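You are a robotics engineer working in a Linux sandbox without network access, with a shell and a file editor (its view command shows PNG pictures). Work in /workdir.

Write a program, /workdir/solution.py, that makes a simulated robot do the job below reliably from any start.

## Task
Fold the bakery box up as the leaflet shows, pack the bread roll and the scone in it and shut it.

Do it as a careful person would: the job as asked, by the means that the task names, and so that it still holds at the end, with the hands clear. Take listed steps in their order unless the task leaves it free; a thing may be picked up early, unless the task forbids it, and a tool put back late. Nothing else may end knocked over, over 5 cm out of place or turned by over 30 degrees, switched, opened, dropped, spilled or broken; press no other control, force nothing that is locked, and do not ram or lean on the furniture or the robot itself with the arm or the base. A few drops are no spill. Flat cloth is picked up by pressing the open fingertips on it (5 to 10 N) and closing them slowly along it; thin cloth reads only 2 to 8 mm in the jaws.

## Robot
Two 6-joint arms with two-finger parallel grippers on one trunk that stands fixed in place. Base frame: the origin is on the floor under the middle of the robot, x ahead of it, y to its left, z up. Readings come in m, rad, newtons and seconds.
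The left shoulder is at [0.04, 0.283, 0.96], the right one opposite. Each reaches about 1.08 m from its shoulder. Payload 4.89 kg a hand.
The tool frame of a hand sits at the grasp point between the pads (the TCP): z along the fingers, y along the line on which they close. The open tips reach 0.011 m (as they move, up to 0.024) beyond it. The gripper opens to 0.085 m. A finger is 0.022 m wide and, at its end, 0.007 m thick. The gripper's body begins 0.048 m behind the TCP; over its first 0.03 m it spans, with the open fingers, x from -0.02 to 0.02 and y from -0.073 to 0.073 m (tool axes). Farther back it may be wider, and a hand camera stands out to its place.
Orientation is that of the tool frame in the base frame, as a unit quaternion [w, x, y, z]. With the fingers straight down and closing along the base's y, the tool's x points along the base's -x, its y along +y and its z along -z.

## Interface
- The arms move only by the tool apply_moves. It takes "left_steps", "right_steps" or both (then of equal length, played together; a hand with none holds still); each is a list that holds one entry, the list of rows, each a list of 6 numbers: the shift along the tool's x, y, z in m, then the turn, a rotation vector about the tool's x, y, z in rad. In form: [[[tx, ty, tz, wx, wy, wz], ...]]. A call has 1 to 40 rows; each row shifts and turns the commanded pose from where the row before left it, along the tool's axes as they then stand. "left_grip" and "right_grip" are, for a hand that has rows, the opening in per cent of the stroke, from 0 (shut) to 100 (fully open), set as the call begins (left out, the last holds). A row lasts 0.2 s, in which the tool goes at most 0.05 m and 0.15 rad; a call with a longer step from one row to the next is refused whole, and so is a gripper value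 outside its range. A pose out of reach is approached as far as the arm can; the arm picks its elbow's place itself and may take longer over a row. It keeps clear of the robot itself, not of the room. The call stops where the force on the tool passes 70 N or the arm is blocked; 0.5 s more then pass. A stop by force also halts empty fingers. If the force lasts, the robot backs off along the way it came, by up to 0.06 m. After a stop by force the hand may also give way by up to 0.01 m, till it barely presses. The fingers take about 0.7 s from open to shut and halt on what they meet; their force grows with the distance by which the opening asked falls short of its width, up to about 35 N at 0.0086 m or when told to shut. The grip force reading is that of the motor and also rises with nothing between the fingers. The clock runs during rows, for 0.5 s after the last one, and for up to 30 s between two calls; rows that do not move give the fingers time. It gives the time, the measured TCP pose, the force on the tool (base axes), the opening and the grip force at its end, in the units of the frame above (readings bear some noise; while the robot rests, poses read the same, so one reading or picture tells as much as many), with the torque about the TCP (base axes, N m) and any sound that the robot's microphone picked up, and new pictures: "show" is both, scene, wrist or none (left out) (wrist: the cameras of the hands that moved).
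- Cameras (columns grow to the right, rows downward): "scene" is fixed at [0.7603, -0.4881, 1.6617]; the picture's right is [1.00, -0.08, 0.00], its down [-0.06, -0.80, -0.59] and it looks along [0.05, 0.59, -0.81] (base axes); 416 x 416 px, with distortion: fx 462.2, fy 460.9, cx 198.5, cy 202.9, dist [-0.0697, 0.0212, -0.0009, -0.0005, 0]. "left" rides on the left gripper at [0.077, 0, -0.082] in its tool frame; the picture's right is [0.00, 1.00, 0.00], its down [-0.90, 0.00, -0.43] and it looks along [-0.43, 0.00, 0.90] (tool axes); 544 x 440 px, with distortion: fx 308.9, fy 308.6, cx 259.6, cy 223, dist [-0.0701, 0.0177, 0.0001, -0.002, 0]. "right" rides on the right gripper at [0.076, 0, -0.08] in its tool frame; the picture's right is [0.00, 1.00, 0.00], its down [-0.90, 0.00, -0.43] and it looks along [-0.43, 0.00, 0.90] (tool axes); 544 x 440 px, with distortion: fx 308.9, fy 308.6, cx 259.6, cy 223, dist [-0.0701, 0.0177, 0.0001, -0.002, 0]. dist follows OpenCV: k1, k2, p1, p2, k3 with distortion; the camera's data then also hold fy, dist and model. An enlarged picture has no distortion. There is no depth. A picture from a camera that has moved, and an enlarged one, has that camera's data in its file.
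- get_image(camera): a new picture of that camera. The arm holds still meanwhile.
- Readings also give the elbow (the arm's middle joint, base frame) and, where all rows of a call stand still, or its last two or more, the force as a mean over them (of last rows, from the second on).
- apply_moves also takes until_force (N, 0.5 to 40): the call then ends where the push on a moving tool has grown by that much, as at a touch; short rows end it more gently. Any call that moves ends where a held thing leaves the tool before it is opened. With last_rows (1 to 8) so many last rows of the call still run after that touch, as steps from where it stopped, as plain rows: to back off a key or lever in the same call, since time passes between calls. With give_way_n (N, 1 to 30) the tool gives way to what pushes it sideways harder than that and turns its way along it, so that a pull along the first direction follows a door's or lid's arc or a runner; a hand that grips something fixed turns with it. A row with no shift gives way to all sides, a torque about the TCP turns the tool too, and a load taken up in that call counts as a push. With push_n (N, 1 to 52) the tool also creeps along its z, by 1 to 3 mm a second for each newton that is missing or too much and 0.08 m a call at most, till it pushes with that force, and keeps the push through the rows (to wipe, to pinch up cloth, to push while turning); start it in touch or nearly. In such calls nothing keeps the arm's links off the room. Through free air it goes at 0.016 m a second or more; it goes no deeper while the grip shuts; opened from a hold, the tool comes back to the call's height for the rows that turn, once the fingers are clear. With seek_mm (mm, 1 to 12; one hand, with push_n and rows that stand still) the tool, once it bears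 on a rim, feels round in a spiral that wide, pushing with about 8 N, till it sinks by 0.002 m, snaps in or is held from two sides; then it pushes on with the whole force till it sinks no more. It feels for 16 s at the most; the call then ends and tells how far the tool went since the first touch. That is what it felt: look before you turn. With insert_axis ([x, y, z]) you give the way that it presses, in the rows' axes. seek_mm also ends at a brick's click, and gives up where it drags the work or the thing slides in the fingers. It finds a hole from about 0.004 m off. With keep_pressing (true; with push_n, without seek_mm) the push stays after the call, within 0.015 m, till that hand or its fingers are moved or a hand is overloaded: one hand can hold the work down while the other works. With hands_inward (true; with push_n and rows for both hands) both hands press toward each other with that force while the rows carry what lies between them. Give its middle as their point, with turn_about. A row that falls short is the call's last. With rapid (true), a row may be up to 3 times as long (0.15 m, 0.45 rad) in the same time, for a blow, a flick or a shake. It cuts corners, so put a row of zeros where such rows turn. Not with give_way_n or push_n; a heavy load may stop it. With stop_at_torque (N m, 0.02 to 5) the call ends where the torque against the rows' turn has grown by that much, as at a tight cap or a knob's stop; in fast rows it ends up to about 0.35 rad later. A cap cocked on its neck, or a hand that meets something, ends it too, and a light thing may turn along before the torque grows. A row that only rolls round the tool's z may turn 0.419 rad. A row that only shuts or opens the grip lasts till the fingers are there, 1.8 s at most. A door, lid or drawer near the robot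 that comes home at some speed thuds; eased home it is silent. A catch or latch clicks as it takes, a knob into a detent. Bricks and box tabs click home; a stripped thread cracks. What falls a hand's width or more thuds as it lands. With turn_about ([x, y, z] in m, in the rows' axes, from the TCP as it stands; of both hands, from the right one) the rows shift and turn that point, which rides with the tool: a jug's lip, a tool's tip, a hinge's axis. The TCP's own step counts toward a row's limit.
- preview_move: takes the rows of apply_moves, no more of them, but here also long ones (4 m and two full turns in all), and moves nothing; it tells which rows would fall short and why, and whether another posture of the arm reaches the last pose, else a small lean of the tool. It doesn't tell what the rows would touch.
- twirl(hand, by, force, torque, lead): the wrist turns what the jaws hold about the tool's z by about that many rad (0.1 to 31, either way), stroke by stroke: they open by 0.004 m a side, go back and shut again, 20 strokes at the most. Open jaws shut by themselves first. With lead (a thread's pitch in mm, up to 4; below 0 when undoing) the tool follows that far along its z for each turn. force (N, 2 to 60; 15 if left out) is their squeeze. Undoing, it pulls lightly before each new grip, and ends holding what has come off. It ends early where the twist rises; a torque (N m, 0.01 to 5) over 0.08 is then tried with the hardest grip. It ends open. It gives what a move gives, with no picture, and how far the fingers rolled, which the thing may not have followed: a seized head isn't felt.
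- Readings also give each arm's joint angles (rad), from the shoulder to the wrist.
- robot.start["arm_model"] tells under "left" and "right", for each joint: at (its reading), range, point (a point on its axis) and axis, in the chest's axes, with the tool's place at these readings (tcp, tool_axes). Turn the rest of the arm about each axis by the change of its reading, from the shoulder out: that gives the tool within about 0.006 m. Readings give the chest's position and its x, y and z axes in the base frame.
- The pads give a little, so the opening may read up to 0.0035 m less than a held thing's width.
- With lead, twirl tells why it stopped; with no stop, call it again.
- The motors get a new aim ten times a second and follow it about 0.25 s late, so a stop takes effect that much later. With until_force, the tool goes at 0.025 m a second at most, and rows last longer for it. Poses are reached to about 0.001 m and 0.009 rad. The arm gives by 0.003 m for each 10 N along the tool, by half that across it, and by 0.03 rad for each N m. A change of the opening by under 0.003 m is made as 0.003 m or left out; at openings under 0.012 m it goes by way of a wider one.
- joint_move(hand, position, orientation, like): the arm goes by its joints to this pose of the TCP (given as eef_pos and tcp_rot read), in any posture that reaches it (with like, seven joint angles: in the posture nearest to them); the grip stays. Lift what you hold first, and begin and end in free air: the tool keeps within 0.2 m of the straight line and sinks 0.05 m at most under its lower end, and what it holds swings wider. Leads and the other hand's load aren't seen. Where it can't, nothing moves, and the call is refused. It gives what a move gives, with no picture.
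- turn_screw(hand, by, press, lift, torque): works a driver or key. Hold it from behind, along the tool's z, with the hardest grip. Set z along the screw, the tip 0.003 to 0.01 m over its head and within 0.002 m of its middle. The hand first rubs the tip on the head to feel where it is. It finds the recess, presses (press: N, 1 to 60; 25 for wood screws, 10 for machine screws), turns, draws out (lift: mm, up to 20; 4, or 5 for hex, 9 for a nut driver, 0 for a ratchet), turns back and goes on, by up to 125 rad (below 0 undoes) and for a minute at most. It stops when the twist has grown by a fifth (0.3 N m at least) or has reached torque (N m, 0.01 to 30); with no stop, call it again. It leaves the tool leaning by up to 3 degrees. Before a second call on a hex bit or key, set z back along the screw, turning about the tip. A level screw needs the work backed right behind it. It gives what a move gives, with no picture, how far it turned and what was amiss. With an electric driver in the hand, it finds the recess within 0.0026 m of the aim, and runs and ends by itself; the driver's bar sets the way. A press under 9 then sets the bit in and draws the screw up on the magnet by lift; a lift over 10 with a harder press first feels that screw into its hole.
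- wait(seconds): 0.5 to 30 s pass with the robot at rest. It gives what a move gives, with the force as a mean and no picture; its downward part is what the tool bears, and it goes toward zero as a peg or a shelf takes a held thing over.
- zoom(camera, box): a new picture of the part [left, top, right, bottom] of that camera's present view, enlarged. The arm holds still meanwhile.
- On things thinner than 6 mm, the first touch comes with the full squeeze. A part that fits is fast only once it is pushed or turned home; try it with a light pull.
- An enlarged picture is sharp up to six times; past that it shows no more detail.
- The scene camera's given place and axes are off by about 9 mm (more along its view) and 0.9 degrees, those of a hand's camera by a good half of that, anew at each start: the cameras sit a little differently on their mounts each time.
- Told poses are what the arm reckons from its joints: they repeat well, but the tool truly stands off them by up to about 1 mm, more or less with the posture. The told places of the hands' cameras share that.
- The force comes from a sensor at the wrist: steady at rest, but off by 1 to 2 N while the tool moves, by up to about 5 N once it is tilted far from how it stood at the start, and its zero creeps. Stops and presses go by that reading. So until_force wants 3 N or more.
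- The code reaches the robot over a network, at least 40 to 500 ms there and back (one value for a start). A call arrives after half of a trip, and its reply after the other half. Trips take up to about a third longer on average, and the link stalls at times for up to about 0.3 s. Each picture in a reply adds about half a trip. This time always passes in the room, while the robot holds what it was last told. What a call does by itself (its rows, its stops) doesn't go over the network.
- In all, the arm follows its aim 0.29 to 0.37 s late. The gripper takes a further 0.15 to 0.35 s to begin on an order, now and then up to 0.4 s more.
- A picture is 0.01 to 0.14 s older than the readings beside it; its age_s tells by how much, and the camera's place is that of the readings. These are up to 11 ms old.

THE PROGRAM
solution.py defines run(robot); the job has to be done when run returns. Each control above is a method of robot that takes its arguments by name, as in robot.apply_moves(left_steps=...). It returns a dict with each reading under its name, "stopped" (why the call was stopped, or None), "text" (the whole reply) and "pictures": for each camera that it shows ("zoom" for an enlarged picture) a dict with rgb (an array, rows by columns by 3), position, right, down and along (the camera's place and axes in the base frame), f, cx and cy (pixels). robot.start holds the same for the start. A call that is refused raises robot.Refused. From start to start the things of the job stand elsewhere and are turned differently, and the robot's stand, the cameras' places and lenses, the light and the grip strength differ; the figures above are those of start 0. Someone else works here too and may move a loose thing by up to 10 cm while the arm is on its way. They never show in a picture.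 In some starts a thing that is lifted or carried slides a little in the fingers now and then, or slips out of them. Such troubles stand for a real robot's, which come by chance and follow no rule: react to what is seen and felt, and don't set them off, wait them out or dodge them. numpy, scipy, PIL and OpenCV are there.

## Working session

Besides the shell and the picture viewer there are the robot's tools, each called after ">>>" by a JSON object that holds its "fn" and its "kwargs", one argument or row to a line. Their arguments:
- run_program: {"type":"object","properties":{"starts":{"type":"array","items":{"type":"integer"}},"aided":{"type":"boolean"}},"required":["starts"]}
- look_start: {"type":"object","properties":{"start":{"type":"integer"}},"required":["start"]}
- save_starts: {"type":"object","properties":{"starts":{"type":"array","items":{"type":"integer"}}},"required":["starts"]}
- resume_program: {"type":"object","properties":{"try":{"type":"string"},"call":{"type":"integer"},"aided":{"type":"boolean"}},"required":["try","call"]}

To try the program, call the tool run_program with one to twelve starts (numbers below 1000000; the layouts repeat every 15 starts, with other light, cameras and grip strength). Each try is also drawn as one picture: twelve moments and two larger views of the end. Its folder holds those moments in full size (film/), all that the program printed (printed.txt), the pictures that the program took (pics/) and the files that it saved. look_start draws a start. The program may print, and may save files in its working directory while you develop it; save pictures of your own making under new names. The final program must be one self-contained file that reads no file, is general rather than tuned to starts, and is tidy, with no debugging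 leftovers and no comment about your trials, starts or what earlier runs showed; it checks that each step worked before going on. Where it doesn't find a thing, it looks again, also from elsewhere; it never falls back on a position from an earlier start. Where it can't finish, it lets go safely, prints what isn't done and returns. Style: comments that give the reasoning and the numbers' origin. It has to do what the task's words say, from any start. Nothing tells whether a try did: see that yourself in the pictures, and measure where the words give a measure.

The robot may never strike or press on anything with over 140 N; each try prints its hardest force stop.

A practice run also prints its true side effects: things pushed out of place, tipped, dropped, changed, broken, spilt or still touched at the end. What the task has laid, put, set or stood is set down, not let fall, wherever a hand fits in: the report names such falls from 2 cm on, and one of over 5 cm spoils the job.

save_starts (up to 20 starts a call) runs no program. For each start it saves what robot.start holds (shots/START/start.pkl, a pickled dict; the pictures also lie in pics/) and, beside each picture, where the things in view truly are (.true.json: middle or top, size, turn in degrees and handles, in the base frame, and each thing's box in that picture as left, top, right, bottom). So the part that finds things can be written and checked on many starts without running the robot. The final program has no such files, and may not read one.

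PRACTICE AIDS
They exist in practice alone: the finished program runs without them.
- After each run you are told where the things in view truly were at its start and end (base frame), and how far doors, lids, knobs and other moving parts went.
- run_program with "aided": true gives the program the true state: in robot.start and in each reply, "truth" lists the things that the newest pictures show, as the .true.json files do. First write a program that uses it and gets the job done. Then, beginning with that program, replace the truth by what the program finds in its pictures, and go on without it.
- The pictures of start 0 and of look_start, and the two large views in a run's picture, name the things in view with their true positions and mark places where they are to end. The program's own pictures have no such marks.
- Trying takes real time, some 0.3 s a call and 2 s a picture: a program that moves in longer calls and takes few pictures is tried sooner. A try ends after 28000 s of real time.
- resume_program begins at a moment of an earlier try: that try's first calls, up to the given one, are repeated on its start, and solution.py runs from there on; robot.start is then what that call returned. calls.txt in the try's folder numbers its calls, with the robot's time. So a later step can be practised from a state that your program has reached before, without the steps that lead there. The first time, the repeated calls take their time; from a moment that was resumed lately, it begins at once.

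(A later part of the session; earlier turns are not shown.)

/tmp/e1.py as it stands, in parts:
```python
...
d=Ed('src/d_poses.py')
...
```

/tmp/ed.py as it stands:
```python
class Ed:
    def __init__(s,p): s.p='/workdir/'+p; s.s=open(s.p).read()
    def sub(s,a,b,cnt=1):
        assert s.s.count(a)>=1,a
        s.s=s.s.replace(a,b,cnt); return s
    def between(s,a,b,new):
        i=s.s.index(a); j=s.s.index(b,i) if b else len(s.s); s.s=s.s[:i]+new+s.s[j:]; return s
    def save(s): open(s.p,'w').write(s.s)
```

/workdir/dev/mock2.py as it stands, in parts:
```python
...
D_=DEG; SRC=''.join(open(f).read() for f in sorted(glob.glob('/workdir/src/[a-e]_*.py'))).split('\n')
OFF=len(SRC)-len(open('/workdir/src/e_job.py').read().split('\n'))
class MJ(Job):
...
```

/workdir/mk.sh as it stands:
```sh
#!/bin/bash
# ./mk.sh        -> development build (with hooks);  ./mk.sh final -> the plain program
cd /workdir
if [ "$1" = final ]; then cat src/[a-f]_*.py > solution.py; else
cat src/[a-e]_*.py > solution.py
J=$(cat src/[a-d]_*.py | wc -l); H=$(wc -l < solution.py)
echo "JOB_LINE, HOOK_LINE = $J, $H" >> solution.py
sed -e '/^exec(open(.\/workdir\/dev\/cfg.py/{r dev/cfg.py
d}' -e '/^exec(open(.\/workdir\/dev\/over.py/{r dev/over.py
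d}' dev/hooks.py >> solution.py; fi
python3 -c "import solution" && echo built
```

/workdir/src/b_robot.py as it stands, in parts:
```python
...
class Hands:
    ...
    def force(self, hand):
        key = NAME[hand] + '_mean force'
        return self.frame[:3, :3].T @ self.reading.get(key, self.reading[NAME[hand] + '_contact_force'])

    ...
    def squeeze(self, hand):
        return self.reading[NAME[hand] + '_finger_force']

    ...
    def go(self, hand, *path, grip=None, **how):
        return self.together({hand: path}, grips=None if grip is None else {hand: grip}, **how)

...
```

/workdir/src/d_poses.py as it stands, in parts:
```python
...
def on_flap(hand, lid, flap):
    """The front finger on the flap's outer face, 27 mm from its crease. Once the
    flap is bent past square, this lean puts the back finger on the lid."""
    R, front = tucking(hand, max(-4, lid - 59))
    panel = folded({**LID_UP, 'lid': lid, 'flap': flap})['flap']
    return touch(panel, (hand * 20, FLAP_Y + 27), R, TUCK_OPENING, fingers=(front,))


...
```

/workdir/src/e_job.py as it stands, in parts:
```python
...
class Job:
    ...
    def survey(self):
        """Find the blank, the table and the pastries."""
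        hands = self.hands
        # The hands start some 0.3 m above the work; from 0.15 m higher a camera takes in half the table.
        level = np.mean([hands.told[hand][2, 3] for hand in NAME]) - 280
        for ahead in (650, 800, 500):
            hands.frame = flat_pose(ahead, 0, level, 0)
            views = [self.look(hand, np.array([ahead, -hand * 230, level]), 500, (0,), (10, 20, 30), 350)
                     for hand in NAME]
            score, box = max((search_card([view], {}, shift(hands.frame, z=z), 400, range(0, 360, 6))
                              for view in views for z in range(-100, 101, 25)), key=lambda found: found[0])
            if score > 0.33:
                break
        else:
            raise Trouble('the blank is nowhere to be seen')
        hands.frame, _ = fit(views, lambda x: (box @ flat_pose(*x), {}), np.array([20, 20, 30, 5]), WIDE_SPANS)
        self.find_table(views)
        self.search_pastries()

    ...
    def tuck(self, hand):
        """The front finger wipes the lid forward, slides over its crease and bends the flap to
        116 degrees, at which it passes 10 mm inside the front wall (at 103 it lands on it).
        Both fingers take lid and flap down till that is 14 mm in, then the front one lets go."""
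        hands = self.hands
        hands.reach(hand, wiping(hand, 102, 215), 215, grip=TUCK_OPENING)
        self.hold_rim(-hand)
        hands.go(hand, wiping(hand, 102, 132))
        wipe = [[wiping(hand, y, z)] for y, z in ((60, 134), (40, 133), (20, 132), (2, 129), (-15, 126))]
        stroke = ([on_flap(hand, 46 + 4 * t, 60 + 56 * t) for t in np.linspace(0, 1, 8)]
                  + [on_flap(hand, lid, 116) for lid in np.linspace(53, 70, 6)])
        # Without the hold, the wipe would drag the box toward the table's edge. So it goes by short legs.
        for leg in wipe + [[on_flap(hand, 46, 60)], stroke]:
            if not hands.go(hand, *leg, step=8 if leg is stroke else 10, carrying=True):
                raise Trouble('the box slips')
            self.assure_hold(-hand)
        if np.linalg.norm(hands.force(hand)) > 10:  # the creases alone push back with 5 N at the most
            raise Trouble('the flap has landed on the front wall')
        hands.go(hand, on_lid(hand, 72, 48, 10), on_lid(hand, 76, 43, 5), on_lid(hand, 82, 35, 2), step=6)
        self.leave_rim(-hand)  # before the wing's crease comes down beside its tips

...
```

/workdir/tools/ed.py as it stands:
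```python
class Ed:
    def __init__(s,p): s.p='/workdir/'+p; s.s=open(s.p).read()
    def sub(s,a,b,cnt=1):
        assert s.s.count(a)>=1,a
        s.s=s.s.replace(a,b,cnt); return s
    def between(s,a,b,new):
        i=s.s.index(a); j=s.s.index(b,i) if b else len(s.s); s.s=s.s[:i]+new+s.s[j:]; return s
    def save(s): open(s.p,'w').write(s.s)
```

```bash
cd /workdir && cat > /tmp/v5.py <<'E'
import glob,re
R=[]
for f in sorted(glob.glob('/workdir/runs/0[56][0-9]_start*/trace.txt')):
    if f.split('/')[-2][:3] not in('050','054','057','064','065','066','067'): continue
    err=None; prev=None; L=open(f).read().split('\n')
    for i,l in enumerate(L):
        if not re.match(r'\d+ \d+',l): continue
        b=re.search(r'\((-?[\d.]+) (-?[\d.]+) \S+ y(\S+?)\)',l)
        if b: err=[float(v) for v in b.groups()]
        if '>tuck:' in l and 'rim' not in l:
            for h,x,y,z,F,w in re.findall(r'([LR])\[(\S+) (\S+) (\S+)\] F\[([^\]]*)\] w([\d.]+/[\d.]+)',l):
                if abs(float(x))<40 and -26<float(y)<-12 and 62<float(z)<80:
                    a=dict(re.findall(r'(flap|lid)(\d+)',l)); n=dict(re.findall(r'(flap|lid)(\d+)',L[i+1]))
                    R.append((round(err[1]+float(x)*err[2]*.01745,1),f.split('/')[-2].replace('_start','/'),h,'flap',a.get('flap'),'lid',a.get('lid'),'F',F,'w',w,'next',n.get('flap'),n.get('lid')))
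for r in sorted(R): print(*r)
E
python3 /tmp/v5.py
```

```text
-6.4 054/145 R flap 123 lid 67 F 0.4 -2.1 4.0 w 46.8/2.2 next 114 70
-5.6 054/137 R flap 122 lid 66 F -0.3 -0.3 3.2 w 46.7/1.5 next 109 70
-5.5 067/189 R flap 123 lid 64 F -0.3 -1.3 2.8 w 47.3/2.4 next 100 78
-5.3 054/142 L flap 123 lid 66 F -0.3 -0.3 2.7 w 47.2/1.5 next 103 70
-3.9 065/166 R flap 116 lid 69 F -2.4 -2.0 1.1 w 46.8/1.0 next 99 78
-3.6 067/193 R flap 120 lid 67 F 0.2 -0.9 2.3 w 47.2/1.8 next 99 79
-2.2 054/149 R flap 122 lid 66 F 0.6 -0.8 3.5 w 46.4/2.3 next 103 72
-1.9 057/150 L flap 119 lid 66 F 0.6 -1.5 3.1 w 47.2/1.1 next 103 71
-1.9 057/162 R flap 117 lid 68 F -0.1 -0.5 1.7 w 47.3/2.0 next 102 72
-1.8 050/129 R flap 114 lid 70 F -0.4 -2.8 2.5 w 46.7/1.6 next 102 73
-1.7 050/124 L flap 119 lid 67 F 1.3 -0.3 3.2 w 46.7/1.6 next 104 71
-1.6 050/125 R flap 116 lid 68 F -0.2 -1.2 1.4 w 47.2/1.7 next 102 72
-1.5 050/132 R flap 116 lid 69 F -0.1 0.3 1.0 w 46.8/1.1 next 102 72
-1.4 050/133 R flap 117 lid 67 F -0.3 -1.0 2.6 w 47.2/1.7 next 102 72
-1.4 054/144 R flap 115 lid 69 F 0.6 -1.1 0.8 w 46.7/1.7 next 102 73
-1.4 054/146 R flap 117 lid 69 F -2.0 -1.5 2.4 w 46.8/1.8 next 102 73
-1.3 057/155 R flap 115 lid 69 F -1.0 -0.8 2.6 w 46.6/2.0 next 103 72
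-1.3 067/180 L flap 118 lid 68 F 0.7 -0.7 2.1 w 46.7/1.3 next 99 78
-1.0 054/135 L flap 118 lid 68 F 0.7 -2.0 1.8 w 47.3/1.2 next 103 71
-1.0 057/156 R flap 114 lid 69 F -0.1 0.2 2.2 w 46.6/1.8 next 102 73
-0.9 057/153 R flap 115 lid 68 F -1.2 -1.0 1.5 w 47.3/2.2 next 102 74
-0.8 057/158 R flap 115 lid 69 F 0.3 -0.8 0.8 w 47.3/1.5 next 102 72
-0.8 057/163 R flap 116 lid 69 F 1.1 -0.3 1.0 w 46.8/1.3 next 102 73
-0.7 057/151 R flap 113 lid 70 F -0.6 -0.7 2.0 w 46.4/1.4 next 102 72
-0.7 057/159 R flap 115 lid 68 F 0.4 -0.4 2.8 w 46.7/2.0 next 102 73
-0.6 054/136 R flap 117 lid 68 F -1.6 0.7 2.8 w 46.1/1.7 next 102 74
-0.6 057/161 R flap 116 lid 68 F -0.0 -1.5 1.3 w 46.8/2.3 next 102 73
-0.5 067/184 L flap 116 lid 68 F 0.4 -0.8 2.0 w 46.9/2.0 next 98 80
-0.3 067/185 R flap 114 lid 69 F -1.8 -1.3 2.6 w 47.3/2.3 next 99 79
-0.1 054/139 L flap 115 lid 68 F -1.6 -0.9 2.4 w 47.2/1.5 next 102 72
-0.1 057/152 R flap 114 lid 69 F -0.5 -2.4 2.0 w 46.3/1.7 next 102 73
-0.0 067/194 R flap 116 lid 68 F 1.1 -2.1 1.5 w 46.7/2.0 next 99 78
0.1 066/166 R flap 112 lid 70 F -1.1 -1.9 0.9 w 47.3/1.5 next 99 80
0.1 067/152 R flap 114 lid 69 F -0.8 -2.5 1.6 w 46.8/2.1 next 99 79
0.1 067/187 L flap 113 lid 71 F 1.0 -1.8 4.0 w 47.2/2.2 next 97 82
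0.4 054/140 R flap 113 lid 69 F -1.3 -0.1 2.6 w 47.2/2.4 next 102 72
0.5 057/154 L flap 116 lid 68 F -0.2 -0.2 1.9 w 46.8/1.8 next 102 72
0.6 064/166 R flap 109 lid 72 F -1.2 -2.1 0.5 w 46.5/1.0 next 98 80
1.0 067/190 R flap 112 lid 68 F 0.2 -1.2 1.9 w 47.1/2.3 next 100 78
1.1 050/123 R flap 109 lid 72 F 0.2 -2.2 1.0 w 46.7/1.6 next 102 73
1.1 054/138 R flap 113 lid 70 F 0.5 -0.6 0.9 w 46.8/2.1 next 102 73
1.1 067/128 R flap 110 lid 71 F -1.4 -2.8 3.5 w 47.3/1.8 next 97 81
1.7 067/182 R flap 110 lid 70 F 0.2 -0.1 4.0 w 46.4/2.3 next 98 80
1.8 067/166 R flap 110 lid 72 F -2.4 -1.6 0.6 w 46.5/1.1 next 98 81
2.8 067/166 R flap 101 lid 63 F -0.4 -5.7 5.8 w 54.9/17.6 next 61 79
3.6 067/166 R flap 100 lid 64 F -1.0 -7.1 8.7 w 51.2/19.6 next 84 64
5.1 050/128 R flap 105 lid 69 F -1.0 -2.3 4.2 w 46.4/2.0 next 102 73
7.0 064/166 R flap 103 lid 60 F 1.6 -3.1 16.8 w 50.1/12.2 next 94 62
14.9 050/123 R flap 75 lid 74 F -0.8 -0.3 0.3 w 46.5/0.3 next 58 77
```

```bash
cd /workdir && python3 - <<'E'
import sys; sys.path.insert(0,'/workdir/tools')
from ed import Ed
e=Ed('src/e_job.py')
e.between("        stroke = ([on_flap(","        # Without the hold","""        angles = np.r_[np.linspace((46, 60), (50, 120), 8), np.linspace((53, 120), (71, 120), 6)]
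        stroke = [on_flap(hand, lid, flap) for lid, flap in angles]
""")
e.sub("""        if np.linalg.norm(hands.force(hand)) > 10:  # the creases alone push back with 5 N at the most
""","""        if hands.squeeze(hand) > 7:  # the creases alone load the jaws with 2.5 N at the most
""")
e.between('''        """The front finger wipes the lid forward''','''        hands = self.hands''','''        """The front finger wipes the lid forward, slides over its crease and bends the flap to 120
        degrees. At 103 that would land on the front wall, and 1 mm in the box's place makes 2 degrees.
        Both fingers take lid and flap down till that is 14 mm in, then the front one lets go."""
''')
e.save()
E
cat > dev/cfg.py <<'E'
LAST=99
def deeper(J,S):
    f=on_flap
    globals()['on_flap']=lambda hand,lid,flap: f(hand,lid,flap+(flap-60)/60*5)
RESUMES={976:('058/166',deeper)}
E
./mk.sh
```

```text
built
```

>>> {"fn": "resume_program", "kwargs": {
  "try": "058_start166",
  "call": 420,
  "aided": true
}}

```text
start 166: the program ran to its end; ended at 1347 s after 83 calls; force stops 0; side effects: none; picture: runs/068_start166/film.png
truly, at the start (base frame, m): bakery box middle [0.695, 0.02, 0.741], turned -72.0 degrees; bread roll middle [0.788, -0.329, 0.768], turned 14.0 degrees; bakery box inside top [0.698, 0.021, 0.742], turned -72.0 degrees; scone middle [0.881, -0.305, 0.768], turned 14.0 degrees; bakery box left wall top middle [0.651, 0.15, 0.741], turned to -0.0 degrees (shut 90.0, open 0.0); bakery box left inner wall middle [0.642, 0.177, 0.741], turned to -0.0 degrees (shut 90.0, open 0.0); bakery box left outer wall middle [0.661, 0.122, 0.741], turned to -0.0 degrees (shut 90.0, open 0.0); bakery box left front ear middle [0.591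, 0.091, 0.741], turned to -0.0 degrees (shut 90.0, open 0.0); bakery box left back ear middle [0.735, 0.139, 0.741], turned to 0.0 degrees (shut 90.0, open 0.0); bakery box front wall middle [0.621, -0.005, 0.741], turned to 0.0 degrees (shut 90.0, open 0.0); bakery box back wall middle [0.769, 0.044, 0.741], turned to -0.0 degrees (shut 90.0, open 0.0); bakery box left lid wing middle [0.814, 0.157, 0.741], turned to 0.0 degrees (shut 90.0, open 0.0); bakery box lid middle [0.842, 0.068, 0.741], turned to -0.0 degrees (shut 90.0, open 0.0); bakery box right front ear middle [0.654, -0.1, 0.741], turned to -0.0 degrees (shut 90.0, open 0.0); bakery box right outer wall middle [0.729, -0.083, 0.741], turned to -0.0 degrees (shut 90.0, open 0.0); bakery box right back ear middle [0.799, -0.052, 0.741], turned to 0.0 degrees (shut 90.0, open 0.0)
truly, at the end (base frame, m): bakery box middle [0.623, 0.02, 0.741], turned -91.0 degrees; scone middle [0.632, 0.002, 0.76], turned 28.0 degrees; bakery box right wall top middle [0.622, -0.059, 0.795], turned to 91.3 degrees (shut 90.0, open 0.0); bakery box left wall top middle [0.624, 0.099, 0.795], turned to 88.3 degrees (shut 90.0, open 0.0); bakery box right outer wall middle [0.622, -0.061, 0.768], turned to 89.5 degrees (shut 90.0, open 0.0); bakery box left outer wall middle [0.624, 0.101, 0.768], turned to 89.5 degrees (shut 90.0, open 0.0); bakery box right lid wing middle [0.621, -0.051, 0.773], turned to 95.1 degrees (shut 90.0, open 0.0); bakery box left lid wing middle [0.624, 0.093, 0.773], turned to 89.7 degrees (shut 90.0, open 0.0); bakery box left inner wall middle [0.624, 0.096, 0.769], turned to 91.0 degrees (shut 90.0, open 0.0); cooling board middle [0.834, -0.317, 0.745], turned -76.0 degrees; bakery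 box lid middle [0.623, 0.02, 0.793], turned to 91.0 degrees (shut 90.0, open 0.0); bakery box front wall middle [0.572, 0.021, 0.768], turned to 89.1 degrees (shut 90.0, open 0.0); bakery box back wall middle [0.673, 0.019, 0.768], turned to 91.3 degrees (shut 90.0, open 0.0)
truly, parts that move: bakery box left wall top turns from 90 (shut) to 0 (open) degrees: -0 at the start, -0 to 88.3 on the way, 88.3 at the end; bakery box left inner wall turns from 90 (shut) to 0 (open) degrees: -0 at the start, -0 to 91.1 on the way, 91 at the end; bakery box left outer wall turns from 90 (shut) to 0 (open) degrees: -0 at the start, -0 to 90.4 on the way, 89.5 at the end; bakery box left front ear turns from 90 (shut) to 0 (open) degrees: -0 at the start, -0 to -0 on the way, -0 at the end; bakery box left back ear turns from 90 (shut) to 0 (open) degrees: 0 at the start, 0 to 0 on the way, 0 at the end; bakery box front wall turns from 90 (shut) to 0 (open) degrees: 0 at the start, 0 to 90.6 on the way, 89.1 at the end; bakery box back wall turns from 90 (shut) to 0 (open) degrees: -0 at the start, -0 to 91.4 on the way, 91.3 at the end; bakery box left lid wing turns from 90 (shut) to 0 (open) degrees: 0 at the start, 0 to 89.7 on the way, 89.7 at the end
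resumed True
Trouble at "shut the lid": the box slips
look: shut the lid call 429 B90 F90 flap50 lid-4 lw90 rw95 | true B90 F91 flap59 lid14 lw90 rw95
again: shut the lid call 438 B90 F90 flap61 lid16 lw90 rw94 | true B90 F91 flap59 lid14 lw90 rw95
again: shut the lid call 463 B90 F90 flap82 lid76 lo93 lw90 ro93 rw94 | true B91 F89 flap89 lid91 lw90 rw95
ALL DONE t=1347 B91 F89 flap89 lid91 lw90 rw95
```

```bash
cd /workdir && awk '$1>=424 || /locate|==/' runs/068_start166/trace.txt | grep -E 'locate|==|hold_rim:68[56]|tuck:7(5[0-9])|shut:7(6[0-9]|7[0-9]) |STOP|PIC' | sed -e 's/ ~[a-zA-Z]*//g' -e 's/attempt:[0-9]*>//' -e 's/<genexpr>:[0-9]*>//' -e 's/lw[0-9]* rw[0-9]*//' -e 's/; the commanded.*//' | cut -c1-200 | tail -34; ls runs/068_start166/pics | tail; sed -n 150,268p src/c_vision.py
```

```text
  # locate True q0.99 err (-1.1 0.3 0.0 y0.2) lbe90/999 rbe90/999 lfe90/999 flap65/59
438 1202 PIC look_at_box:49>look:44>picture:34 | B90 F91 flap59 lid14 
  # locate True q0.96 err (-1.7 -1.3 0.0 y0.1) lbe90/999 rbe90/999 lfe90/999
== done 14 call 438 box (628.6 22.6 740.0 y-88.9) B90 F90 flap61 lid16 
===== 14 shut the lid 
442 1227  shut:765>tuck:743>hold_rim:685 L[-85 -18 52] F[-0.9 -1.4 17.9] w31.9/2.8 | B90 F90 flap59 lid14  (1.7 0.3 0.0 y-0.1)
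444 1231  shut:765>tuck:750 L[-85 -18 52] F[-0.6 -1.1 17.4] w31.1/1.7 R[20 87 134] F[-1.4 0.2 0.2] w45.9/0.0 | B90 F90 flap59 lid14 
445 1233  shut:765>tuck:750 L[-85 -18 52] F[-0.8 -1.4 17.5] w31.1/1.7 R[20 67 133] F[-1.5 0.3 -0.1] w45.9/0.1 | B90 F90 flap59 lid14 
446 1235  shut:765>tuck:750 L[-85 -18 52] F[-0.9 -1.3 17.7] w31.1/1.7 R[20 47 132] F[-1.8 0.5 0.1] w45.9/0.0 | B90 F90 flap59 lid24 
447 1236  shut:765>tuck:750 L[-85 -18 52] F[-1.0 -1.4 16.9] w31.1/1.7 R[20 29 129] F[-2.2 0.4 0.4] w45.9/0.0 | B91 F90 flap59 lid34 
448 1237  shut:765>tuck:750 L[-85 -18 52] F[-1.1 -1.2 17.4] w31.1/1.7 R[20 12 126] F[-1.5 0.5 0.1] w45.9/0.0 | B91 F90 flap59 lid42 
449 1239  shut:765>tuck:750 L[-85 -18 52] F[-1.1 -1.3 17.6] w31.1/1.9 R[20 -20 117] F[-1.9 0.5 0.4] w45.9/0.1 | B91 F90 flap59 lid45 
450 1242  shut:765>tuck:750 L[-85 -18 52] F[-0.9 -1.2 17.1] w31.1/2.1 R[20 -15 67] F[-2.1 -1.2 0.6] w46.8/2.0 | B90 F90 flap122 lid68 
451 1245  shut:765>tuck:755 L[-85 -18 52] F[-1.1 -1.2 17.4] w31.1/1.8 R[20 -36 64] F[-1.8 0.0 0.2] w46.5/0.2 | B91 F90 flap99 lid79  (2.7 0.3 0.0 y-0.1)
452 1247  shut:765>tuck:756>leave_rim:695 L[-107 -20 101] F[-0.3 1.1 0.4] w29.1/0.1 | B91 F90 flap99 lid79 
453 1249  shut:766 R[19 -43 57] F[-1.9 1.4 2.4] w46.5/1.8 | B91 F89 flap92 lid88  (2.5 -5.7 0.0 y-2.1) 636 56 760; 632 2 760;
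454 1250  shut:768 R[20 -43 54] F[-1.6 0.4 2.1] w46.5/0.6 | B91 F89 flap89 lid90 
455 1263 wait shut:769 | B91 F89 flap89 lid91 
456 1266  shut:771 R[20 -44 93] F[-1.4 0.0 -0.6] w45.9/0.1 | B91 F89 flap89 lid91 
462 1279 PIC look_at_box:49>look:44>picture:34 | B91 F89 flap89 lid91 
  # locate True q0.93 err (-4.3 -2.4 0.0 y0.5) lbe90/999 rbe90/999 lfe90/999 lo93/90 ro93/90 lid76/91 flap82/89
== done 14 call 463 box (620.7 24.4 740.0 y-90.5) B90 F90 flap82 lid76 lo93 lw90 ro93 rw94
===== 14 shut the lid 
464 1294  shut:761 R[20 -22 194] F[-1.3 0.3 -0.3] w45.9/0.0 | B91 F89 flap89 lid91 
465 1296  shut:761 R[20 -23 77] F[-1.6 -0.1 0.0] w45.9/0.1 | B91 F89 flap89 lid91 
466 1298  shut:766 R[20 -43 56] F[-1.7 0.5 0.1] w45.9/0.1 | B91 F89 flap89 lid91 
467 1299  shut:768 R[20 -43 53] F[-1.8 -0.1 1.2] w45.9/0.1 | B91 F89 flap89 lid91 
468 1312 wait shut:769 | B91 F89 flap89 lid91 
469 1315  shut:771 R[20 -44 93] F[-1.6 0.2 -0.7] w45.9/0.1 | B91 F89 flap89 lid91 
473 1322 PIC look_at_box:49>look:44>picture:34 | B91 F89 flap89 lid91 
  # locate True q0.83 err (3.7 -12.2 0.0 y0.7) lbe90/999 rbe90/999 lfe90/999 ro94/90 lid110/91 flap44/89
476 1335 PIC look_at_box:49>look:44>picture:34 | B91 F89 flap89 lid91 
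  # locate True q0.98 err (-1.0 -1.8 0.0 y0.4) lbe90/999 rbe90/999 lfe90/999 lo96/90 lid96/91
== done 14 call 477 box (621.2 21.0 740.0 y-90.6) B90 F90 flap90 lid96 lo96 
520_right.json
520_right.png
524_right.json
524_right.png
549_right.json
549_right.png
560_right.json
560_right.png
564_right.json
564_right.png
    first = np.full(rays.shape[:2], np.inf)
    for number, place in enumerate(folded(angles).values(), 1):
        flat = inv(box @ place)
        start, ways = carry(flat, origin), rays @ flat[:3, :3].T
        shares = np.clip(-start[2] / (ways[..., 2] + 1e-9), 0, 9)
        x, y = np.moveaxis(np.int32(np.clip(start[:2] + shares[..., None] * ways[..., :2] + 260.5, 0, 519)), -1, 0)
        first = np.where((PANEL_MAP[y, x] == number) & (shares > 0), np.minimum(first, shares), first)
    beyond = (first - 1) * np.linalg.norm(rays[0], axis=1)
    pixels = view.project(points)
    normals = (view.project(ahead) - pixels)[:, ::-1] * (1, -1)
    length = np.linalg.norm(normals, axis=1)
    crease = np.concatenate([on_crease & (angles.get(name, 0) > 35) for name, (_, _, on_crease) in RIM.items()])
    # An edge that points at the camera says nothing.
    index = np.flatnonzero((beyond[0] > -3) & (crease | (beyond[1:].max(0) > 10)) & (length > 0.25 * length.mean())
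                           & (sample(view.seen, pixels) > 0.99))
    pixels = pixels[index]
    weights = 1 / np.exp(-cdist(pixels, pixels, 'sqeuclidean') / 24).sum(1)
    return index, pixels, normals[index] / length[index, None], weights


def contrast(view, pixels, normals, offsets):
    """The change of lightness and warmth between successive offsets along the normals."""
    probes = pixels[..., None, :] + np.asarray(offsets)[:, None] * normals[:, None]
    return np.linalg.norm(np.diff(sample(view.tone, probes), axis=-2), axis=-1)


def evidence(view, pixels, normals, weights):
    """Points for the contour where the picture has an edge (0.1 is grain, 0.25 a
    clear edge), less points where it has none."""
    strength = np.clip((contrast(view, pixels, normals, (-2, 0, 2)).sum(-1) - 0.1) / 0.15, 0, 1)
    return ((strength - 0.4) * sample(view.seen, pixels)) @ weights


def find_steps(view, pixels, normals, span):
    """Along each normal, how far off the edge lies, and whether there is one."""
    offsets = np.arange(-span - 2, span + 2.1, 0.5)
    change = contrast(view, pixels, normals, offsets)
    offsets = offsets[1:] - 0.25
    change *= sample(view.seen, pixels[:, None] + offsets[:, None] * normals[:, None]) > 0.99
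    step = cv2.blur(change, (5, 1)) * 5
    best = (np.sqrt(step) * (1 - 0.3 * (offsets / span) ** 2) * (np.abs(offsets) < span)).argmax(1)
    weight = change ** 2 * (np.abs(offsets - offsets[best, None]) < 2.1) + 1e-12
    return weight @ offsets / weight.sum(1), step[np.arange(len(best)), best] > 0.13


WIDE_SPANS = (16, 9, 5, 3, 2)  # pixels searched round after round, from a start that may be 15 mm off


def fit(views, model, scales, spans=WIDE_SPANS[2:]):
    """Adjust the parameters of `model`, which gives (box pose, crease angles)
    and may set the cameras' mounts, till the contour lies on the pictures'
    edges. The parameters start at 0 and are expected within about `scales`."""
    x = np.zeros(len(scales))
    for span in spans:
        matches = []
        for view in views:
            index, pixels, normals, _ = contour(view, *model(x))
            if len(index):
                offsets, found = find_steps(view, pixels, normals, span)
                matches.append((view, index[found], normals[found], (pixels + offsets[:, None] * normals)[found]))

        def misses(x):
            points = rim(*model(x))
            off = [((view.project(points[index]) - edge) * normals).sum(1) for view, index, normals, edge in matches]
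            # Points that were matched with some other edge are to count little.
            return np.concatenate([x / scales] + [miss / (1 + (4 * miss / span) ** 2) ** 0.4 for miss in off])

        x = least_squares(misses, x, x_scale=scales, max_nfev=10).x
    return model(x)


def support(view, box, angles):
    index, *edges = contour(view, box, angles)
    return evidence(view, *edges) if len(index) else 0


def borne_out(view, box, angles):
    """The share of the contour that the picture bears out."""
    return support(view, box, angles) / max(contour(view, box, angles)[3].sum(), 50) + 0.4


def likely_poses(view, box, angles):
    """Starts for a fit: `box` itself, and the three poses within 30 mm and 9 degrees that suit
    the picture best. One start is too few, for a wall's top, its foot and the table's edge
    run side by side and are easily taken for each other."""
    index, _, normals, weights = contour(view, box, angles)
    if len(index) < 20:
        return [box]
    points, moves = rim(np.eye(4), angles)[index], level_grid(0, 30, 3).reshape(-1, 3)
    turned = [box @ pose(R=rot(Z, turn)) for turn in np.arange(-9, 9.1, 1.5)]
    scores = np.array([evidence(view, view.project(carry(T, points) + moves[:, None]), normals, weights)
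                       for T in turned])
    poses = [box]
    for _ in range(3):
        turn, move = np.unravel_index(scores.argmax(), scores.shape)
        poses.append(shift(turned[turn], *moves[move]))
        scores[:, np.linalg.norm(moves - moves[move], axis=1) < 5] = -np.inf
    return poses


def read_box(view, box, angles, moved, fixed):
    """The box's pose and crease angles, from a view and what they are expected to be, and the
    share of the contour that is then borne out. The creases in `moved` may stand at any angle,
    those in `fixed` at no other, and the rest within some degrees."""
    expected, angles = angles, dict(angles)
    free = [name for name in PANELS if name in angles and name not in fixed]

    def model(x):
        return box @ flat_pose(x[0], x[1], 0, x[2]), {**angles, **{
            name: angles[name] + turn for name, turn in zip(free, x[3:])}}

    for _ in range(2):
        for name in [name for name in free if name in moved]:
            angles[name] = max(np.r_[angles[name], -30:120:2.5], key=lambda angle: support(
                view, box, {**angles, name: angle}) - min(abs(angle - expected[name]), 30) / 15)
        box, angles = fit([view], model, np.array([5, 5, 2] + [3] * len(free)))
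    return box, angles, borne_out(view, box, angles)
```

```bash
cd /workdir && sed -i 's#/60\*5#/60*9#' dev/cfg.py && ./mk.sh
```

```text
built
```

>>> {"fn": "resume_program", "kwargs": {
  "try": "058_start166",
  "call": 420,
  "aided": true
}}

```text
start 166: the program ran to its end; ended at 1222 s after 46 calls; force stops 0; side effects: none; picture: runs/069_start166/film.png
truly, at the start (base frame, m): bakery box middle [0.695, 0.02, 0.741], turned -72.0 degrees; bread roll middle [0.788, -0.329, 0.768], turned 14.0 degrees; bakery box inside top [0.698, 0.021, 0.742], turned -72.0 degrees; scone middle [0.881, -0.305, 0.768], turned 14.0 degrees; bakery box left wall top middle [0.651, 0.15, 0.741], turned to -0.0 degrees (shut 90.0, open 0.0); bakery box left inner wall middle [0.642, 0.177, 0.741], turned to -0.0 degrees (shut 90.0, open 0.0); bakery box left outer wall middle [0.661, 0.122, 0.741], turned to -0.0 degrees (shut 90.0, open 0.0); bakery box left front ear middle [0.591, 0.091, 0.741], turned to -0.0 degrees (shut 90.0, open 0.0); bakery box left back ear middle [0.735, 0.139, 0.741], turned to 0.0 degrees (shut 90.0, open 0.0); bakery box front wall middle [0.621, -0.005, 0.741], turned to 0.0 degrees (shut 90.0, open 0.0); bakery box back wall middle [0.769, 0.044, 0.741], turned to -0.0 degrees (shut 90.0, open 0.0); bakery box left lid wing middle [0.814, 0.157, 0.741], turned to 0.0 degrees (shut 90.0, open 0.0); bakery box lid middle [0.842, 0.068, 0.741], turned to -0.0 degrees (shut 90.0, open 0.0); bakery box right front ear middle [0.654, -0.1, 0.741], turned to -0.0 degrees (shut 90.0, open 0.0); bakery box right outer wall middle [0.729, -0.083, 0.741], turned to -0.0 degrees (shut 90.0, open 0.0); bakery box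 right back ear middle [0.799, -0.052, 0.741], turned to 0.0 degrees (shut 90.0, open 0.0)
truly, at the end (base frame, m): bakery box middle [0.616, 0.02, 0.741], turned -92.0 degrees; scone middle [0.627, 0.003, 0.76], turned 29.0 degrees; bakery box right wall top middle [0.613, -0.058, 0.795], turned to 91.3 degrees (shut 90.0, open 0.0); bakery box left wall top middle [0.618, 0.099, 0.795], turned to 88.2 degrees (shut 90.0, open 0.0); bakery box right outer wall middle [0.613, -0.061, 0.768], turned to 89.5 degrees (shut 90.0, open 0.0); bakery box left outer wall middle [0.619, 0.101, 0.768], turned to 89.5 degrees (shut 90.0, open 0.0); bakery box left lid wing middle [0.618, 0.093, 0.773], turned to 89.7 degrees (shut 90.0, open 0.0); bakery box left inner wall middle [0.618, 0.096, 0.769], turned to 91.0 degrees (shut 90.0, open 0.0); bakery box right lid wing middle [0.612, -0.05, 0.773], turned to 95.2 degrees (shut 90.0, open 0.0); cooling board middle [0.834, -0.317, 0.745], turned -76.0 degrees; bakery box lid middle [0.616, 0.02, 0.793], turned to 91.0 degrees (shut 90.0, open 0.0); bakery box front wall middle [0.564, 0.022, 0.768], turned to 89.1 degrees (shut 90.0, open 0.0); bakery box back wall middle [0.666, 0.019, 0.768], turned to 91.4 degrees (shut 90.0, open 0.0)
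truly, parts that move: bakery box left wall top turns from 90 (shut) to 0 (open) degrees: -0 at the start, -0 to 88.2 on the way, 88.2 at the end; bakery box left inner wall turns from 90 (shut) to 0 (open) degrees: -0 at the start, -0 to 91.1 on the way, 91 at the end; bakery box left outer wall turns from 90 (shut) to 0 (open) degrees: -0 at the start, -0 to 90.2 on the way, 89.5 at the end; bakery box left front ear turns from 90 (shut) to 0 (open) degrees: -0 at the start, -0 to -0 on the way, -0 at the end; bakery box left back ear turns from 90 (shut) to 0 (open) degrees: 0 at the start, 0 to 0 on the way, 0 at the end; bakery box front wall turns from 90 (shut) to 0 (open) degrees: 0 at the start, 0 to 90.6 on the way, 89.1 at the end; bakery box back wall turns from 90 (shut) to 0 (open) degrees: -0 at the start, -0 to 91.4 on the way, 91.4 at the end; bakery box left lid wing turns from 90 (shut) to 0 (open) degrees: 0 at the start, 0 to 89.7 on the way, 89.7 at the end
resumed True
ALL DONE t=1222 B91 F89 flap89 lid91 lw90 rw95
```

```bash
cd /workdir && grep -E 'locate|tuck:742|tuck:75[05].*(lid[5-9][0-9])|shut:7(66|71) |STOP' runs/069_start166/trace.txt | sed -e 's/ ~[a-zA-Z]*//g' -e 's/attempt:[0-9]*>//' -e 's/<genexpr>:[0-9]*>//' -e 's/lw[0-9]* rw[0-9]*//' -e 's/; the commanded.*//' -e 's/ [lr][bf]e90.999//g' | cut -c1-200 | tail -16
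```

```text
  # locate True q0.91 err (-1.0 0.1 0.0 y0.7)
412 1137  shut:765>tuck:742 R[20 128 215] F[-1.2 -0.7 0.0] w46.5/0.1 | B89 F91 flap51 lid-5  (1.0 -0.1 0.0 y-0.7) cpu4
423 1160  shut:765>tuck:750 L[-84 -20 53] F[-0.4 -0.4 13.7] w30.0/0.5 R[20 -13 68] F[-0.8 2.1 1.4] w46.8/3.0 | B91 F90 flap125 lid64 
424 1161  shut:765>tuck:755 R[20 -28 68] F[-1.6 0.4 0.9] w45.1/0.4 | B91 F90 flap103 lid73  (2.0 -0.1 0.0 y-0.7) STOP stopped in row 4 (right hand): the held thing left the tool
425 1163  shut:765>tuck:755 L[-85 -19 53] F[0.5 -0.8 17.9] w29.7/1.8 R[20 -36 65] F[-1.2 1.3 1.3] w45.6/0.7 | B91 F90 flap99 lid79  636 56 760; 633 3 760;
427 1167  shut:766 R[20 -43 57] F[-1.9 1.0 2.2] w45.6/0.5 | B91 F89 flap92 lid88  (3.0 -6.1 0.0 y-1.7) 631 56 760; 628 3 760;
430 1184  shut:771 R[20 -44 93] F[-1.3 -0.1 -0.3] w45.1/0.2 | B91 F89 flap89 lid91 
  # locate True q0.97 err (-0.8 -2.7 0.0 y0.4) flap71/89
  # locate True q0.99 err (-1.2 -2.3 0.0 y0.4) lo96/90 lid95/91
```

```bash
cd /workdir && printf 'LAST=99\nRESUMES={976:("058/166",None)}\n' > dev/cfg.py && ./mk.sh final && wc -l solution.py && grep -nEi 'trial|\bruns?\b|\bstarts?\b.*#|#.*\bstarts?\b|truth|debug|open\(|pickle|todo|layout' solution.py; python3 -m pyflakes solution.py 2>&1 | head; awk 'length>122' solution.py | wc -l; grep -n 'print(' solution.py; sed -n '/def hold_rim/,/def move_in/p' solution.py | sed -n '1,16p;52,80p'; cp solution.py final_070.py
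```

```text
built
1790 solution.py
558:WIDE_SPANS = (16, 9, 5, 3, 2)  # pixels searched round after round, from a start that may be 15 mm off
597:    run side by side and are easily taken for each other."""
993:        # The hands start some 0.3 m above the work; from 0.15 m higher a camera takes in half the table.
1650:    def reopen(self, hand):
1695:                self.reopen(hand)
1753:        """Run a step; True if it runs to its end."""
1783:def run(robot):
python3.13: No module named pyflakes
1
1750:                print(f'The {NAME[hand]} hand is not clear: {trouble}')
1758:            print(f'Trouble at "{what}": {trouble}')
1788:        print('Not done: ' + '; '.join(left) + '.')
1790:        print('The box is folded, packed and shut.')
    def hold_rim(self, hand, overlap=7):
        """Hold the box down by a side wall, with about 15 N."""
        self.hands.reach(hand, shift(on_rim(hand, 30, overlap), hand * 25), 0, grip=RIM_OPENING)
        self.hands.go(hand, on_rim(hand, 4, overlap), step=15)
        self.hands.go(hand, on_rim(hand, -8, overlap), step=4, rest=1)
        self.rim_force = self.hands.force(hand)[2]
        self.assure_hold(hand)

    def assure_hold(self, hand):
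        """Tips that miss the rim or slide down off it lose their force."""
        if self.hands.force(hand)[2] < max(5, 0.65 * self.rim_force):
            raise Trouble(f'the {NAME[hand]} hand has no hold on the box')

    def leave_rim(self, hand):
        self.hands.go(hand, back_off(self.hands.aim(hand), 60), step=10)

        self.leave_rim(-hand)
        self.check(hand, 'lid', 'flap')
        if self.lid_down():
            raise Trouble('the lid is still half shut')

    def tuck(self, hand):
        """The front finger wipes the lid forward, slides over its crease and bends the flap to 120
        degrees. At 103 that would land on the front wall, and 1 mm in the box's place makes 2 degrees.
        Both fingers take lid and flap down till that is 14 mm in, then the front one lets go."""
        hands = self.hands
        hands.reach(hand, wiping(hand, 102, 215), 215, grip=TUCK_OPENING)
        self.hold_rim(-hand)
        hands.go(hand, wiping(hand, 102, 132))
        wipe = [[wiping(hand, y, z)] for y, z in ((60, 134), (40, 133), (20, 132), (2, 129), (-15, 126))]
        angles = np.r_[np.linspace((46, 60), (50, 120), 8), np.linspace((53, 120), (71, 120), 6)]
        stroke = [on_flap(hand, lid, flap) for lid, flap in angles]
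        # Without the hold, the wipe would drag the box toward the table's edge. So it goes by short legs.
        for leg in wipe + [[on_flap(hand, 46, 60)], stroke]:
            if not hands.go(hand, *leg, step=8 if leg is stroke else 10, carrying=True):
                raise Trouble('the box slips')
            self.assure_hold(-hand)
        if hands.squeeze(hand) > 7:  # the creases alone load the jaws with 2.5 N at the most
            raise Trouble('the flap has landed on the front wall')
        hands.go(hand, on_lid(hand, 72, 48, 10), on_lid(hand, 76, 43, 5), on_lid(hand, 82, 35, 2), step=6)
        self.leave_rim(-hand)  # before the wing's crease comes down beside its tips

    def shut(self):
        hands, hand = self.hands, self.lead
        if self.bent('lid', 68):  # the flap is in, or the lid wouldn't stay there
```

>>> {"fn": "run_program", "kwargs": {
  "starts": [195,196,197,198,199,200,202,203,204,206,207,208]
}}

```text
start 195: the program ran to its end; ended at 978 s after 406 calls; force stops 0; side effects: none; picture: runs/070_start195/film.png
truly, at the start (base frame, m): bakery box middle [0.77, 0.078, 0.741], turned -53.0 degrees; bread roll middle [1.024, -0.138, 0.768], turned 108.0 degrees; bakery box inside top [0.773, 0.08, 0.742], turned -53.0 degrees; scone middle [0.994, -0.047, 0.768], turned 108.0 degrees; bakery box left front ear middle [0.648, 0.112, 0.741], turned to -0.0 degrees (shut 90.0, open 0.0); bakery box left inner wall middle [0.67, 0.21, 0.741], turned to -0.0 degrees (shut 90.0, open 0.0); bakery box left wall top middle [0.687, 0.187, 0.741], turned to -0.0 degrees (shut 90.0, open 0.0); bakery box left outer wall middle [0.705, 0.164, 0.741], turned to -0.0 degrees (shut 90.0, open 0.0); bakery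 box front wall middle [0.708, 0.031, 0.741], turned to 0.0 degrees (shut 90.0, open 0.0); bakery box left back ear middle [0.77, 0.204, 0.741], turned to 0.0 degrees (shut 90.0, open 0.0); bakery box right front ear middle [0.77, -0.048, 0.741], turned to -0.0 degrees (shut 90.0, open 0.0); bakery box back wall middle [0.832, 0.125, 0.741], turned to -0.0 degrees (shut 90.0, open 0.0)
truly, at the end (base frame, m): bakery box left wall top middle [0.614, 0.177, 0.795], turned to 89.1 degrees (shut 90.0, open 0.0); bakery box left outer wall middle [0.613, 0.179, 0.768], turned to 89.5 degrees (shut 90.0, open 0.0); bakery box right front ear middle [0.659, 0.023, 0.767], turned to 89.4 degrees (shut 90.0, open 0.0); bakery box left inner wall middle [0.615, 0.174, 0.769], turned to 90.1 degrees (shut 90.0, open 0.0); bakery box right wall top middle [0.685, 0.036, 0.795], turned to 90.3 degrees (shut 90.0, open 0.0); bakery box left lid wing middle [0.617, 0.17, 0.773], turned to 93.0 degrees (shut 90.0, open 0.0); bakery box right outer wall middle [0.686, 0.034, 0.768], turned to 89.5 degrees (shut 90.0, open 0.0); bakery box right lid wing middle [0.681, 0.042, 0.773], turned to 92.9 degrees (shut 90.0, open 0.0); bakery box right inner wall middle [0.684, 0.039, 0.769], turned to 88.9 degrees (shut 90.0, open 0.0); bakery box front wall middle [0.604, 0.083, 0.768], turned to 89.2 degrees (shut 90.0, open 0.0); bakery box tuck flap middle [0.606, 0.084, 0.767], turned to 88.4 degrees (shut 90.0, open 0.0); bakery box lid middle [0.65, 0.106, 0.793], turned to 91.1 degrees (shut 90.0, open 0.0); bakery box back wall middle [0.695, 0.129, 0.768], turned to 91.2 degrees (shut 90.0, open 0.0)
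truly, parts that move: bakery box left front ear turns from 90 (shut) to 0 (open) degrees: -0 at the start, -16.9 to 152 on the way, 89.4 at the end; bakery box left inner wall turns from 90 (shut) to 0 (open) degrees: -0 at the start, -0.1 to 104.3 on the way, 90.1 at the end; bakery box left wall top turns from 90 (shut) to 0 (open) degrees: -0 at the start, -0.1 to 101.7 on the way, 89.1 at the end; bakery box left outer wall turns from 90 (shut) to 0 (open) degrees: -0 at the start, -0 to 90.3 on the way, 89.5 at the end; bakery box front wall turns from 90 (shut) to 0 (open) degrees: 0 at the start, -0.2 to 145.3 on the way, 89.2 at the end; bakery box left back ear turns from 90 (shut) to 0 (open) degrees: 0 at the start, -20.3 to 147.1 on the way, 89.5 at the end; bakery box right front ear turns from 90 (shut) to 0 (open) degrees: -0 at the start, -16.9 to 155.4 on the way, 89.4 at the end; bakery box back wall turns from 90 (shut) to 0 (open) degrees: -0 at the start, -0.6 to 146.4 on the way, 91.2 at the end
The box is folded, packed and shut.

start 196: the program ran to its end; ended at 1183 s after 494 calls; force stops 0; side effects: none; picture: runs/070_start196/film.png
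truly, at the start (base frame, m): bakery box middle [0.695, 0.02, 0.741], turned -72.0 degrees; bread roll middle [0.788, -0.329, 0.768], turned 14.0 degrees; bakery box inside top [0.698, 0.021, 0.742], turned -72.0 degrees; scone middle [0.881, -0.305, 0.768], turned 14.0 degrees; bakery box left front ear middle [0.591, 0.091, 0.741], turned to -0.0 degrees (shut 90.0, open 0.0); bakery box left inner wall middle [0.642, 0.177, 0.741], turned to -0.0 degrees (shut 90.0, open 0.0); bakery box left wall top middle [0.651, 0.15, 0.741], turned to -0.0 degrees (shut 90.0, open 0.0); bakery box left outer wall middle [0.661, 0.122, 0.741], turned to -0.0 degrees (shut 90.0, open 0.0); bakery box front wall middle [0.621, -0.005, 0.741], turned to 0.0 degrees (shut 90.0, open 0.0); bakery box left back ear middle [0.735, 0.139, 0.741], turned to 0.0 degrees (shut 90.0, open 0.0); bakery box back wall middle [0.769, 0.044, 0.741], turned to -0.0 degrees (shut 90.0, open 0.0); bakery box right front ear middle [0.654, -0.1, 0.741], turned to -0.0 degrees (shut 90.0, open 0.0); bakery box left lid wing middle [0.814, 0.157, 0.741], turned to 0.0 degrees (shut 90.0, open 0.0); cooling board middle [0.834, -0.317, 0.745], turned -76.0 degrees; bakery box right outer wall middle [0.729, -0.083, 0.741], turned to -0.0 degrees (shut 90.0, open 0.0); bakery box right inner wall middle [0.747, -0.138, 0.741], turned to -0.0 degrees (shut 90.0, open 0.0)
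truly, at the end (base frame, m): bakery box middle [0.617, 0.031, 0.741], turned -92.0 degrees; bread roll middle [0.636, 0.059, 0.76], turned 12.0 degrees; bakery box inside top [0.621, 0.031, 0.742], turned -92.0 degrees; scone middle [0.637, 0.005, 0.76], turned 38.0 degrees; bakery box left wall top middle [0.62, 0.11, 0.795], turned to 91.1 degrees (shut 90.0, open 0.0); bakery box right wall top middle [0.614, -0.048, 0.795], turned to 89.1 degrees (shut 90.0, open 0.0); bakery box left front ear middle [0.59, 0.111, 0.767], turned to 89.4 degrees (shut 90.0, open 0.0); bakery box right front ear middle [0.584, -0.046, 0.767], turned to 89.4 degrees (shut 90.0, open 0.0); bakery box left outer wall middle [0.62, 0.112, 0.768], turned to 89.5 degrees (shut 90.0, open 0.0); bakery box right outer wall middle [0.613, -0.05, 0.768], turned to 89.5 degrees (shut 90.0, open 0.0); bakery box left inner wall middle [0.619, 0.107, 0.769], turned to 88.1 degrees (shut 90.0, open 0.0); bakery box left lid wing middle [0.619, 0.102, 0.773], turned to 93.7 degrees (shut 90.0, open 0.0); bakery box right inner wall middle [0.614, -0.045, 0.769], turned to 90.1 degrees (shut 90.0, open 0.0); bakery box right lid wing middle [0.613, -0.04, 0.773], turned to 93.8 degrees (shut 90.0, open 0.0); cooling board middle [0.834, -0.317, 0.745], turned -76.0 degrees; bakery box lid middle [0.616, 0.031, 0.793], turned to 91.0 degrees (shut 90.0, open 0.0)
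truly, parts that move: bakery box left front ear turns from 90 (shut) to 0 (open) degrees: -0 at the start, -17.1 to 156.3 on the way, 89.4 at the end; bakery box left inner wall turns from 90 (shut) to 0 (open) degrees: -0 at the start, -0.4 to 106.8 on the way, 88.1 at the end; bakery box left wall top turns from 90 (shut) to 0 (open) degrees: -0 at the start, -0.3 to 102 on the way, 91.1 at the end; bakery box left outer wall turns from 90 (shut) to 0 (open) degrees: -0 at the start, -0 to 90.5 on the way, 89.5 at the end; bakery box front wall turns from 90 (shut) to 0 (open) degrees: 0 at the start, -0.5 to 145.3 on the way, 89.1 at the end; bakery box left back ear turns from 90 (shut) to 0 (open) degrees: 0 at the start, -20.1 to 147.5 on the way, 89.5 at the end; bakery box back wall turns from 90 (shut) to 0 (open) degrees: -0 at the start, -0.5 to 146.3 on the way, 91.3 at the end; bakery box right front ear turns from 90 (shut) to 0 (open) degrees: -0 at the start, -17.1 to 153.1 on the way, 89.4 at the end
The box is folded, packed and shut.

start 197: the program ran to its end; ended at 1077 s after 447 calls; force stops 0; side effects: none; picture: runs/070_start197/film.png
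truly, at the start (base frame, m): bakery box middle [0.682, -0.011, 0.741], turned -67.0 degrees; bread roll middle [0.763, -0.317, 0.768], turned -79.0 degrees; bakery box inside top [0.686, -0.009, 0.742], turned -67.0 degrees; scone middle [0.782, -0.411, 0.768], turned -79.0 degrees; bakery box left inner wall middle [0.618, 0.143, 0.741], turned to -0.0 degrees (shut 90.0, open 0.0); bakery box left wall top middle [0.629, 0.116, 0.741], turned to -0.0 degrees (shut 90.0, open 0.0); bakery box left outer wall middle [0.64, 0.089, 0.741], turned to -0.0 degrees (shut 90.0, open 0.0); bakery box left back ear middle [0.714, 0.112, 0.741], turned to 0.0 degrees (shut 90.0, open 0.0); bakery box left front ear middle [0.573, 0.053, 0.741], turned to -0.0 degrees (shut 90.0, open 0.0); bakery box left lid wing middle [0.791, 0.135, 0.741], turned to 0.0 degrees (shut 90.0, open 0.0); bakery box back wall middle [0.754, 0.019, 0.741], turned to -0.0 degrees (shut 90.0, open 0.0); bakery box front wall middle [0.61, -0.04, 0.741], turned to 0.0 degrees (shut 90.0, open 0.0); bakery box lid middle [0.825, 0.049, 0.741], turned to -0.0 degrees (shut 90.0, open 0.0); cooling board middle [0.772, -0.364, 0.745], turned -169.0 degrees; bakery box tuck flap middle [0.893, 0.077, 0.741], turned to -0.0 degrees (shut 90.0, open 0.0); bakery box right back ear middle [0.791, -0.074, 0.741], turned to 0.0 degrees (shut 90.0, open 0.0)
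truly, at the end (base frame, m): bakery box middle [0.622, -0.031, 0.741], turned -90.0 degrees; bread roll middle [0.639, 0.005, 0.76], turned -75.0 degrees; bakery box inside top [0.626, -0.031, 0.742], turned -90.0 degrees; scone middle [0.633, -0.053, 0.76], turned -58.0 degrees; bakery box right wall top middle [0.622, -0.11, 0.795], turned to 90.3 degrees (shut 90.0, open 0.0); bakery box left wall top middle [0.622, 0.048, 0.795], turned to 89.7 degrees (shut 90.0, open 0.0); cooling board middle [0.772, -0.364, 0.745], turned -169.0 degrees; bakery box right front ear middle [0.593, -0.11, 0.767], turned to 89.4 degrees (shut 90.0, open 0.0); bakery box left front ear middle [0.593, 0.048, 0.767], turned to 89.4 degrees (shut 90.0, open 0.0); bakery box right outer wall middle [0.622, -0.112, 0.768], turned to 89.5 degrees (shut 90.0, open 0.0); bakery box left outer wall middle [0.622, 0.05, 0.768], turned to 89.5 degrees (shut 90.0, open 0.0); bakery box right inner wall middle [0.622, -0.107, 0.769], turned to 88.9 degrees (shut 90.0, open 0.0); bakery box left inner wall middle [0.622, 0.045, 0.769], turned to 89.5 degrees (shut 90.0, open 0.0); bakery box left lid wing middle [0.621, 0.041, 0.773], turned to 92.0 degrees (shut 90.0, open 0.0); bakery box right lid wing middle [0.622, -0.102, 0.773], turned to 93.7 degrees (shut 90.0, open 0.0); bakery box lid middle [0.622, -0.031, 0.793], turned to 91.0 degrees (shut 90.0, open 0.0)
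truly, parts that move: bakery box left inner wall turns from 90 (shut) to 0 (open) degrees: -0 at the start, -0 to 106.1 on the way, 89.5 at the end; bakery box left wall top turns from 90 (shut) to 0 (open) degrees: -0 at the start, -0 to 94.4 on the way, 89.7 at the end; bakery box left outer wall turns from 90 (shut) to 0 (open) degrees: -0 at the start, -0 to 90.1 on the way, 89.5 at the end; bakery box left back ear turns from 90 (shut) to 0 (open) degrees: 0 at the start, -13.3 to 146.3 on the way, 89.5 at the end; bakery box left front ear turns from 90 (shut) to 0 (open) degrees: -0 at the start, -14.9 to 151.5 on the way, 89.4 at the end; bakery box left lid wing turns from 90 (shut) to 0 (open) degrees: 0 at the start, 0 to 156.8 on the way, 92 at the end; bakery box back wall turns from 90 (shut) to 0 (open) degrees: -0 at the start, -0.5 to 144.3 on the way, 91.3 at the end; bakery box front wall turns from 90 (shut) to 0 (open) degrees: 0 at the start, -1 to 145.1 on the way, 89.1 at the end
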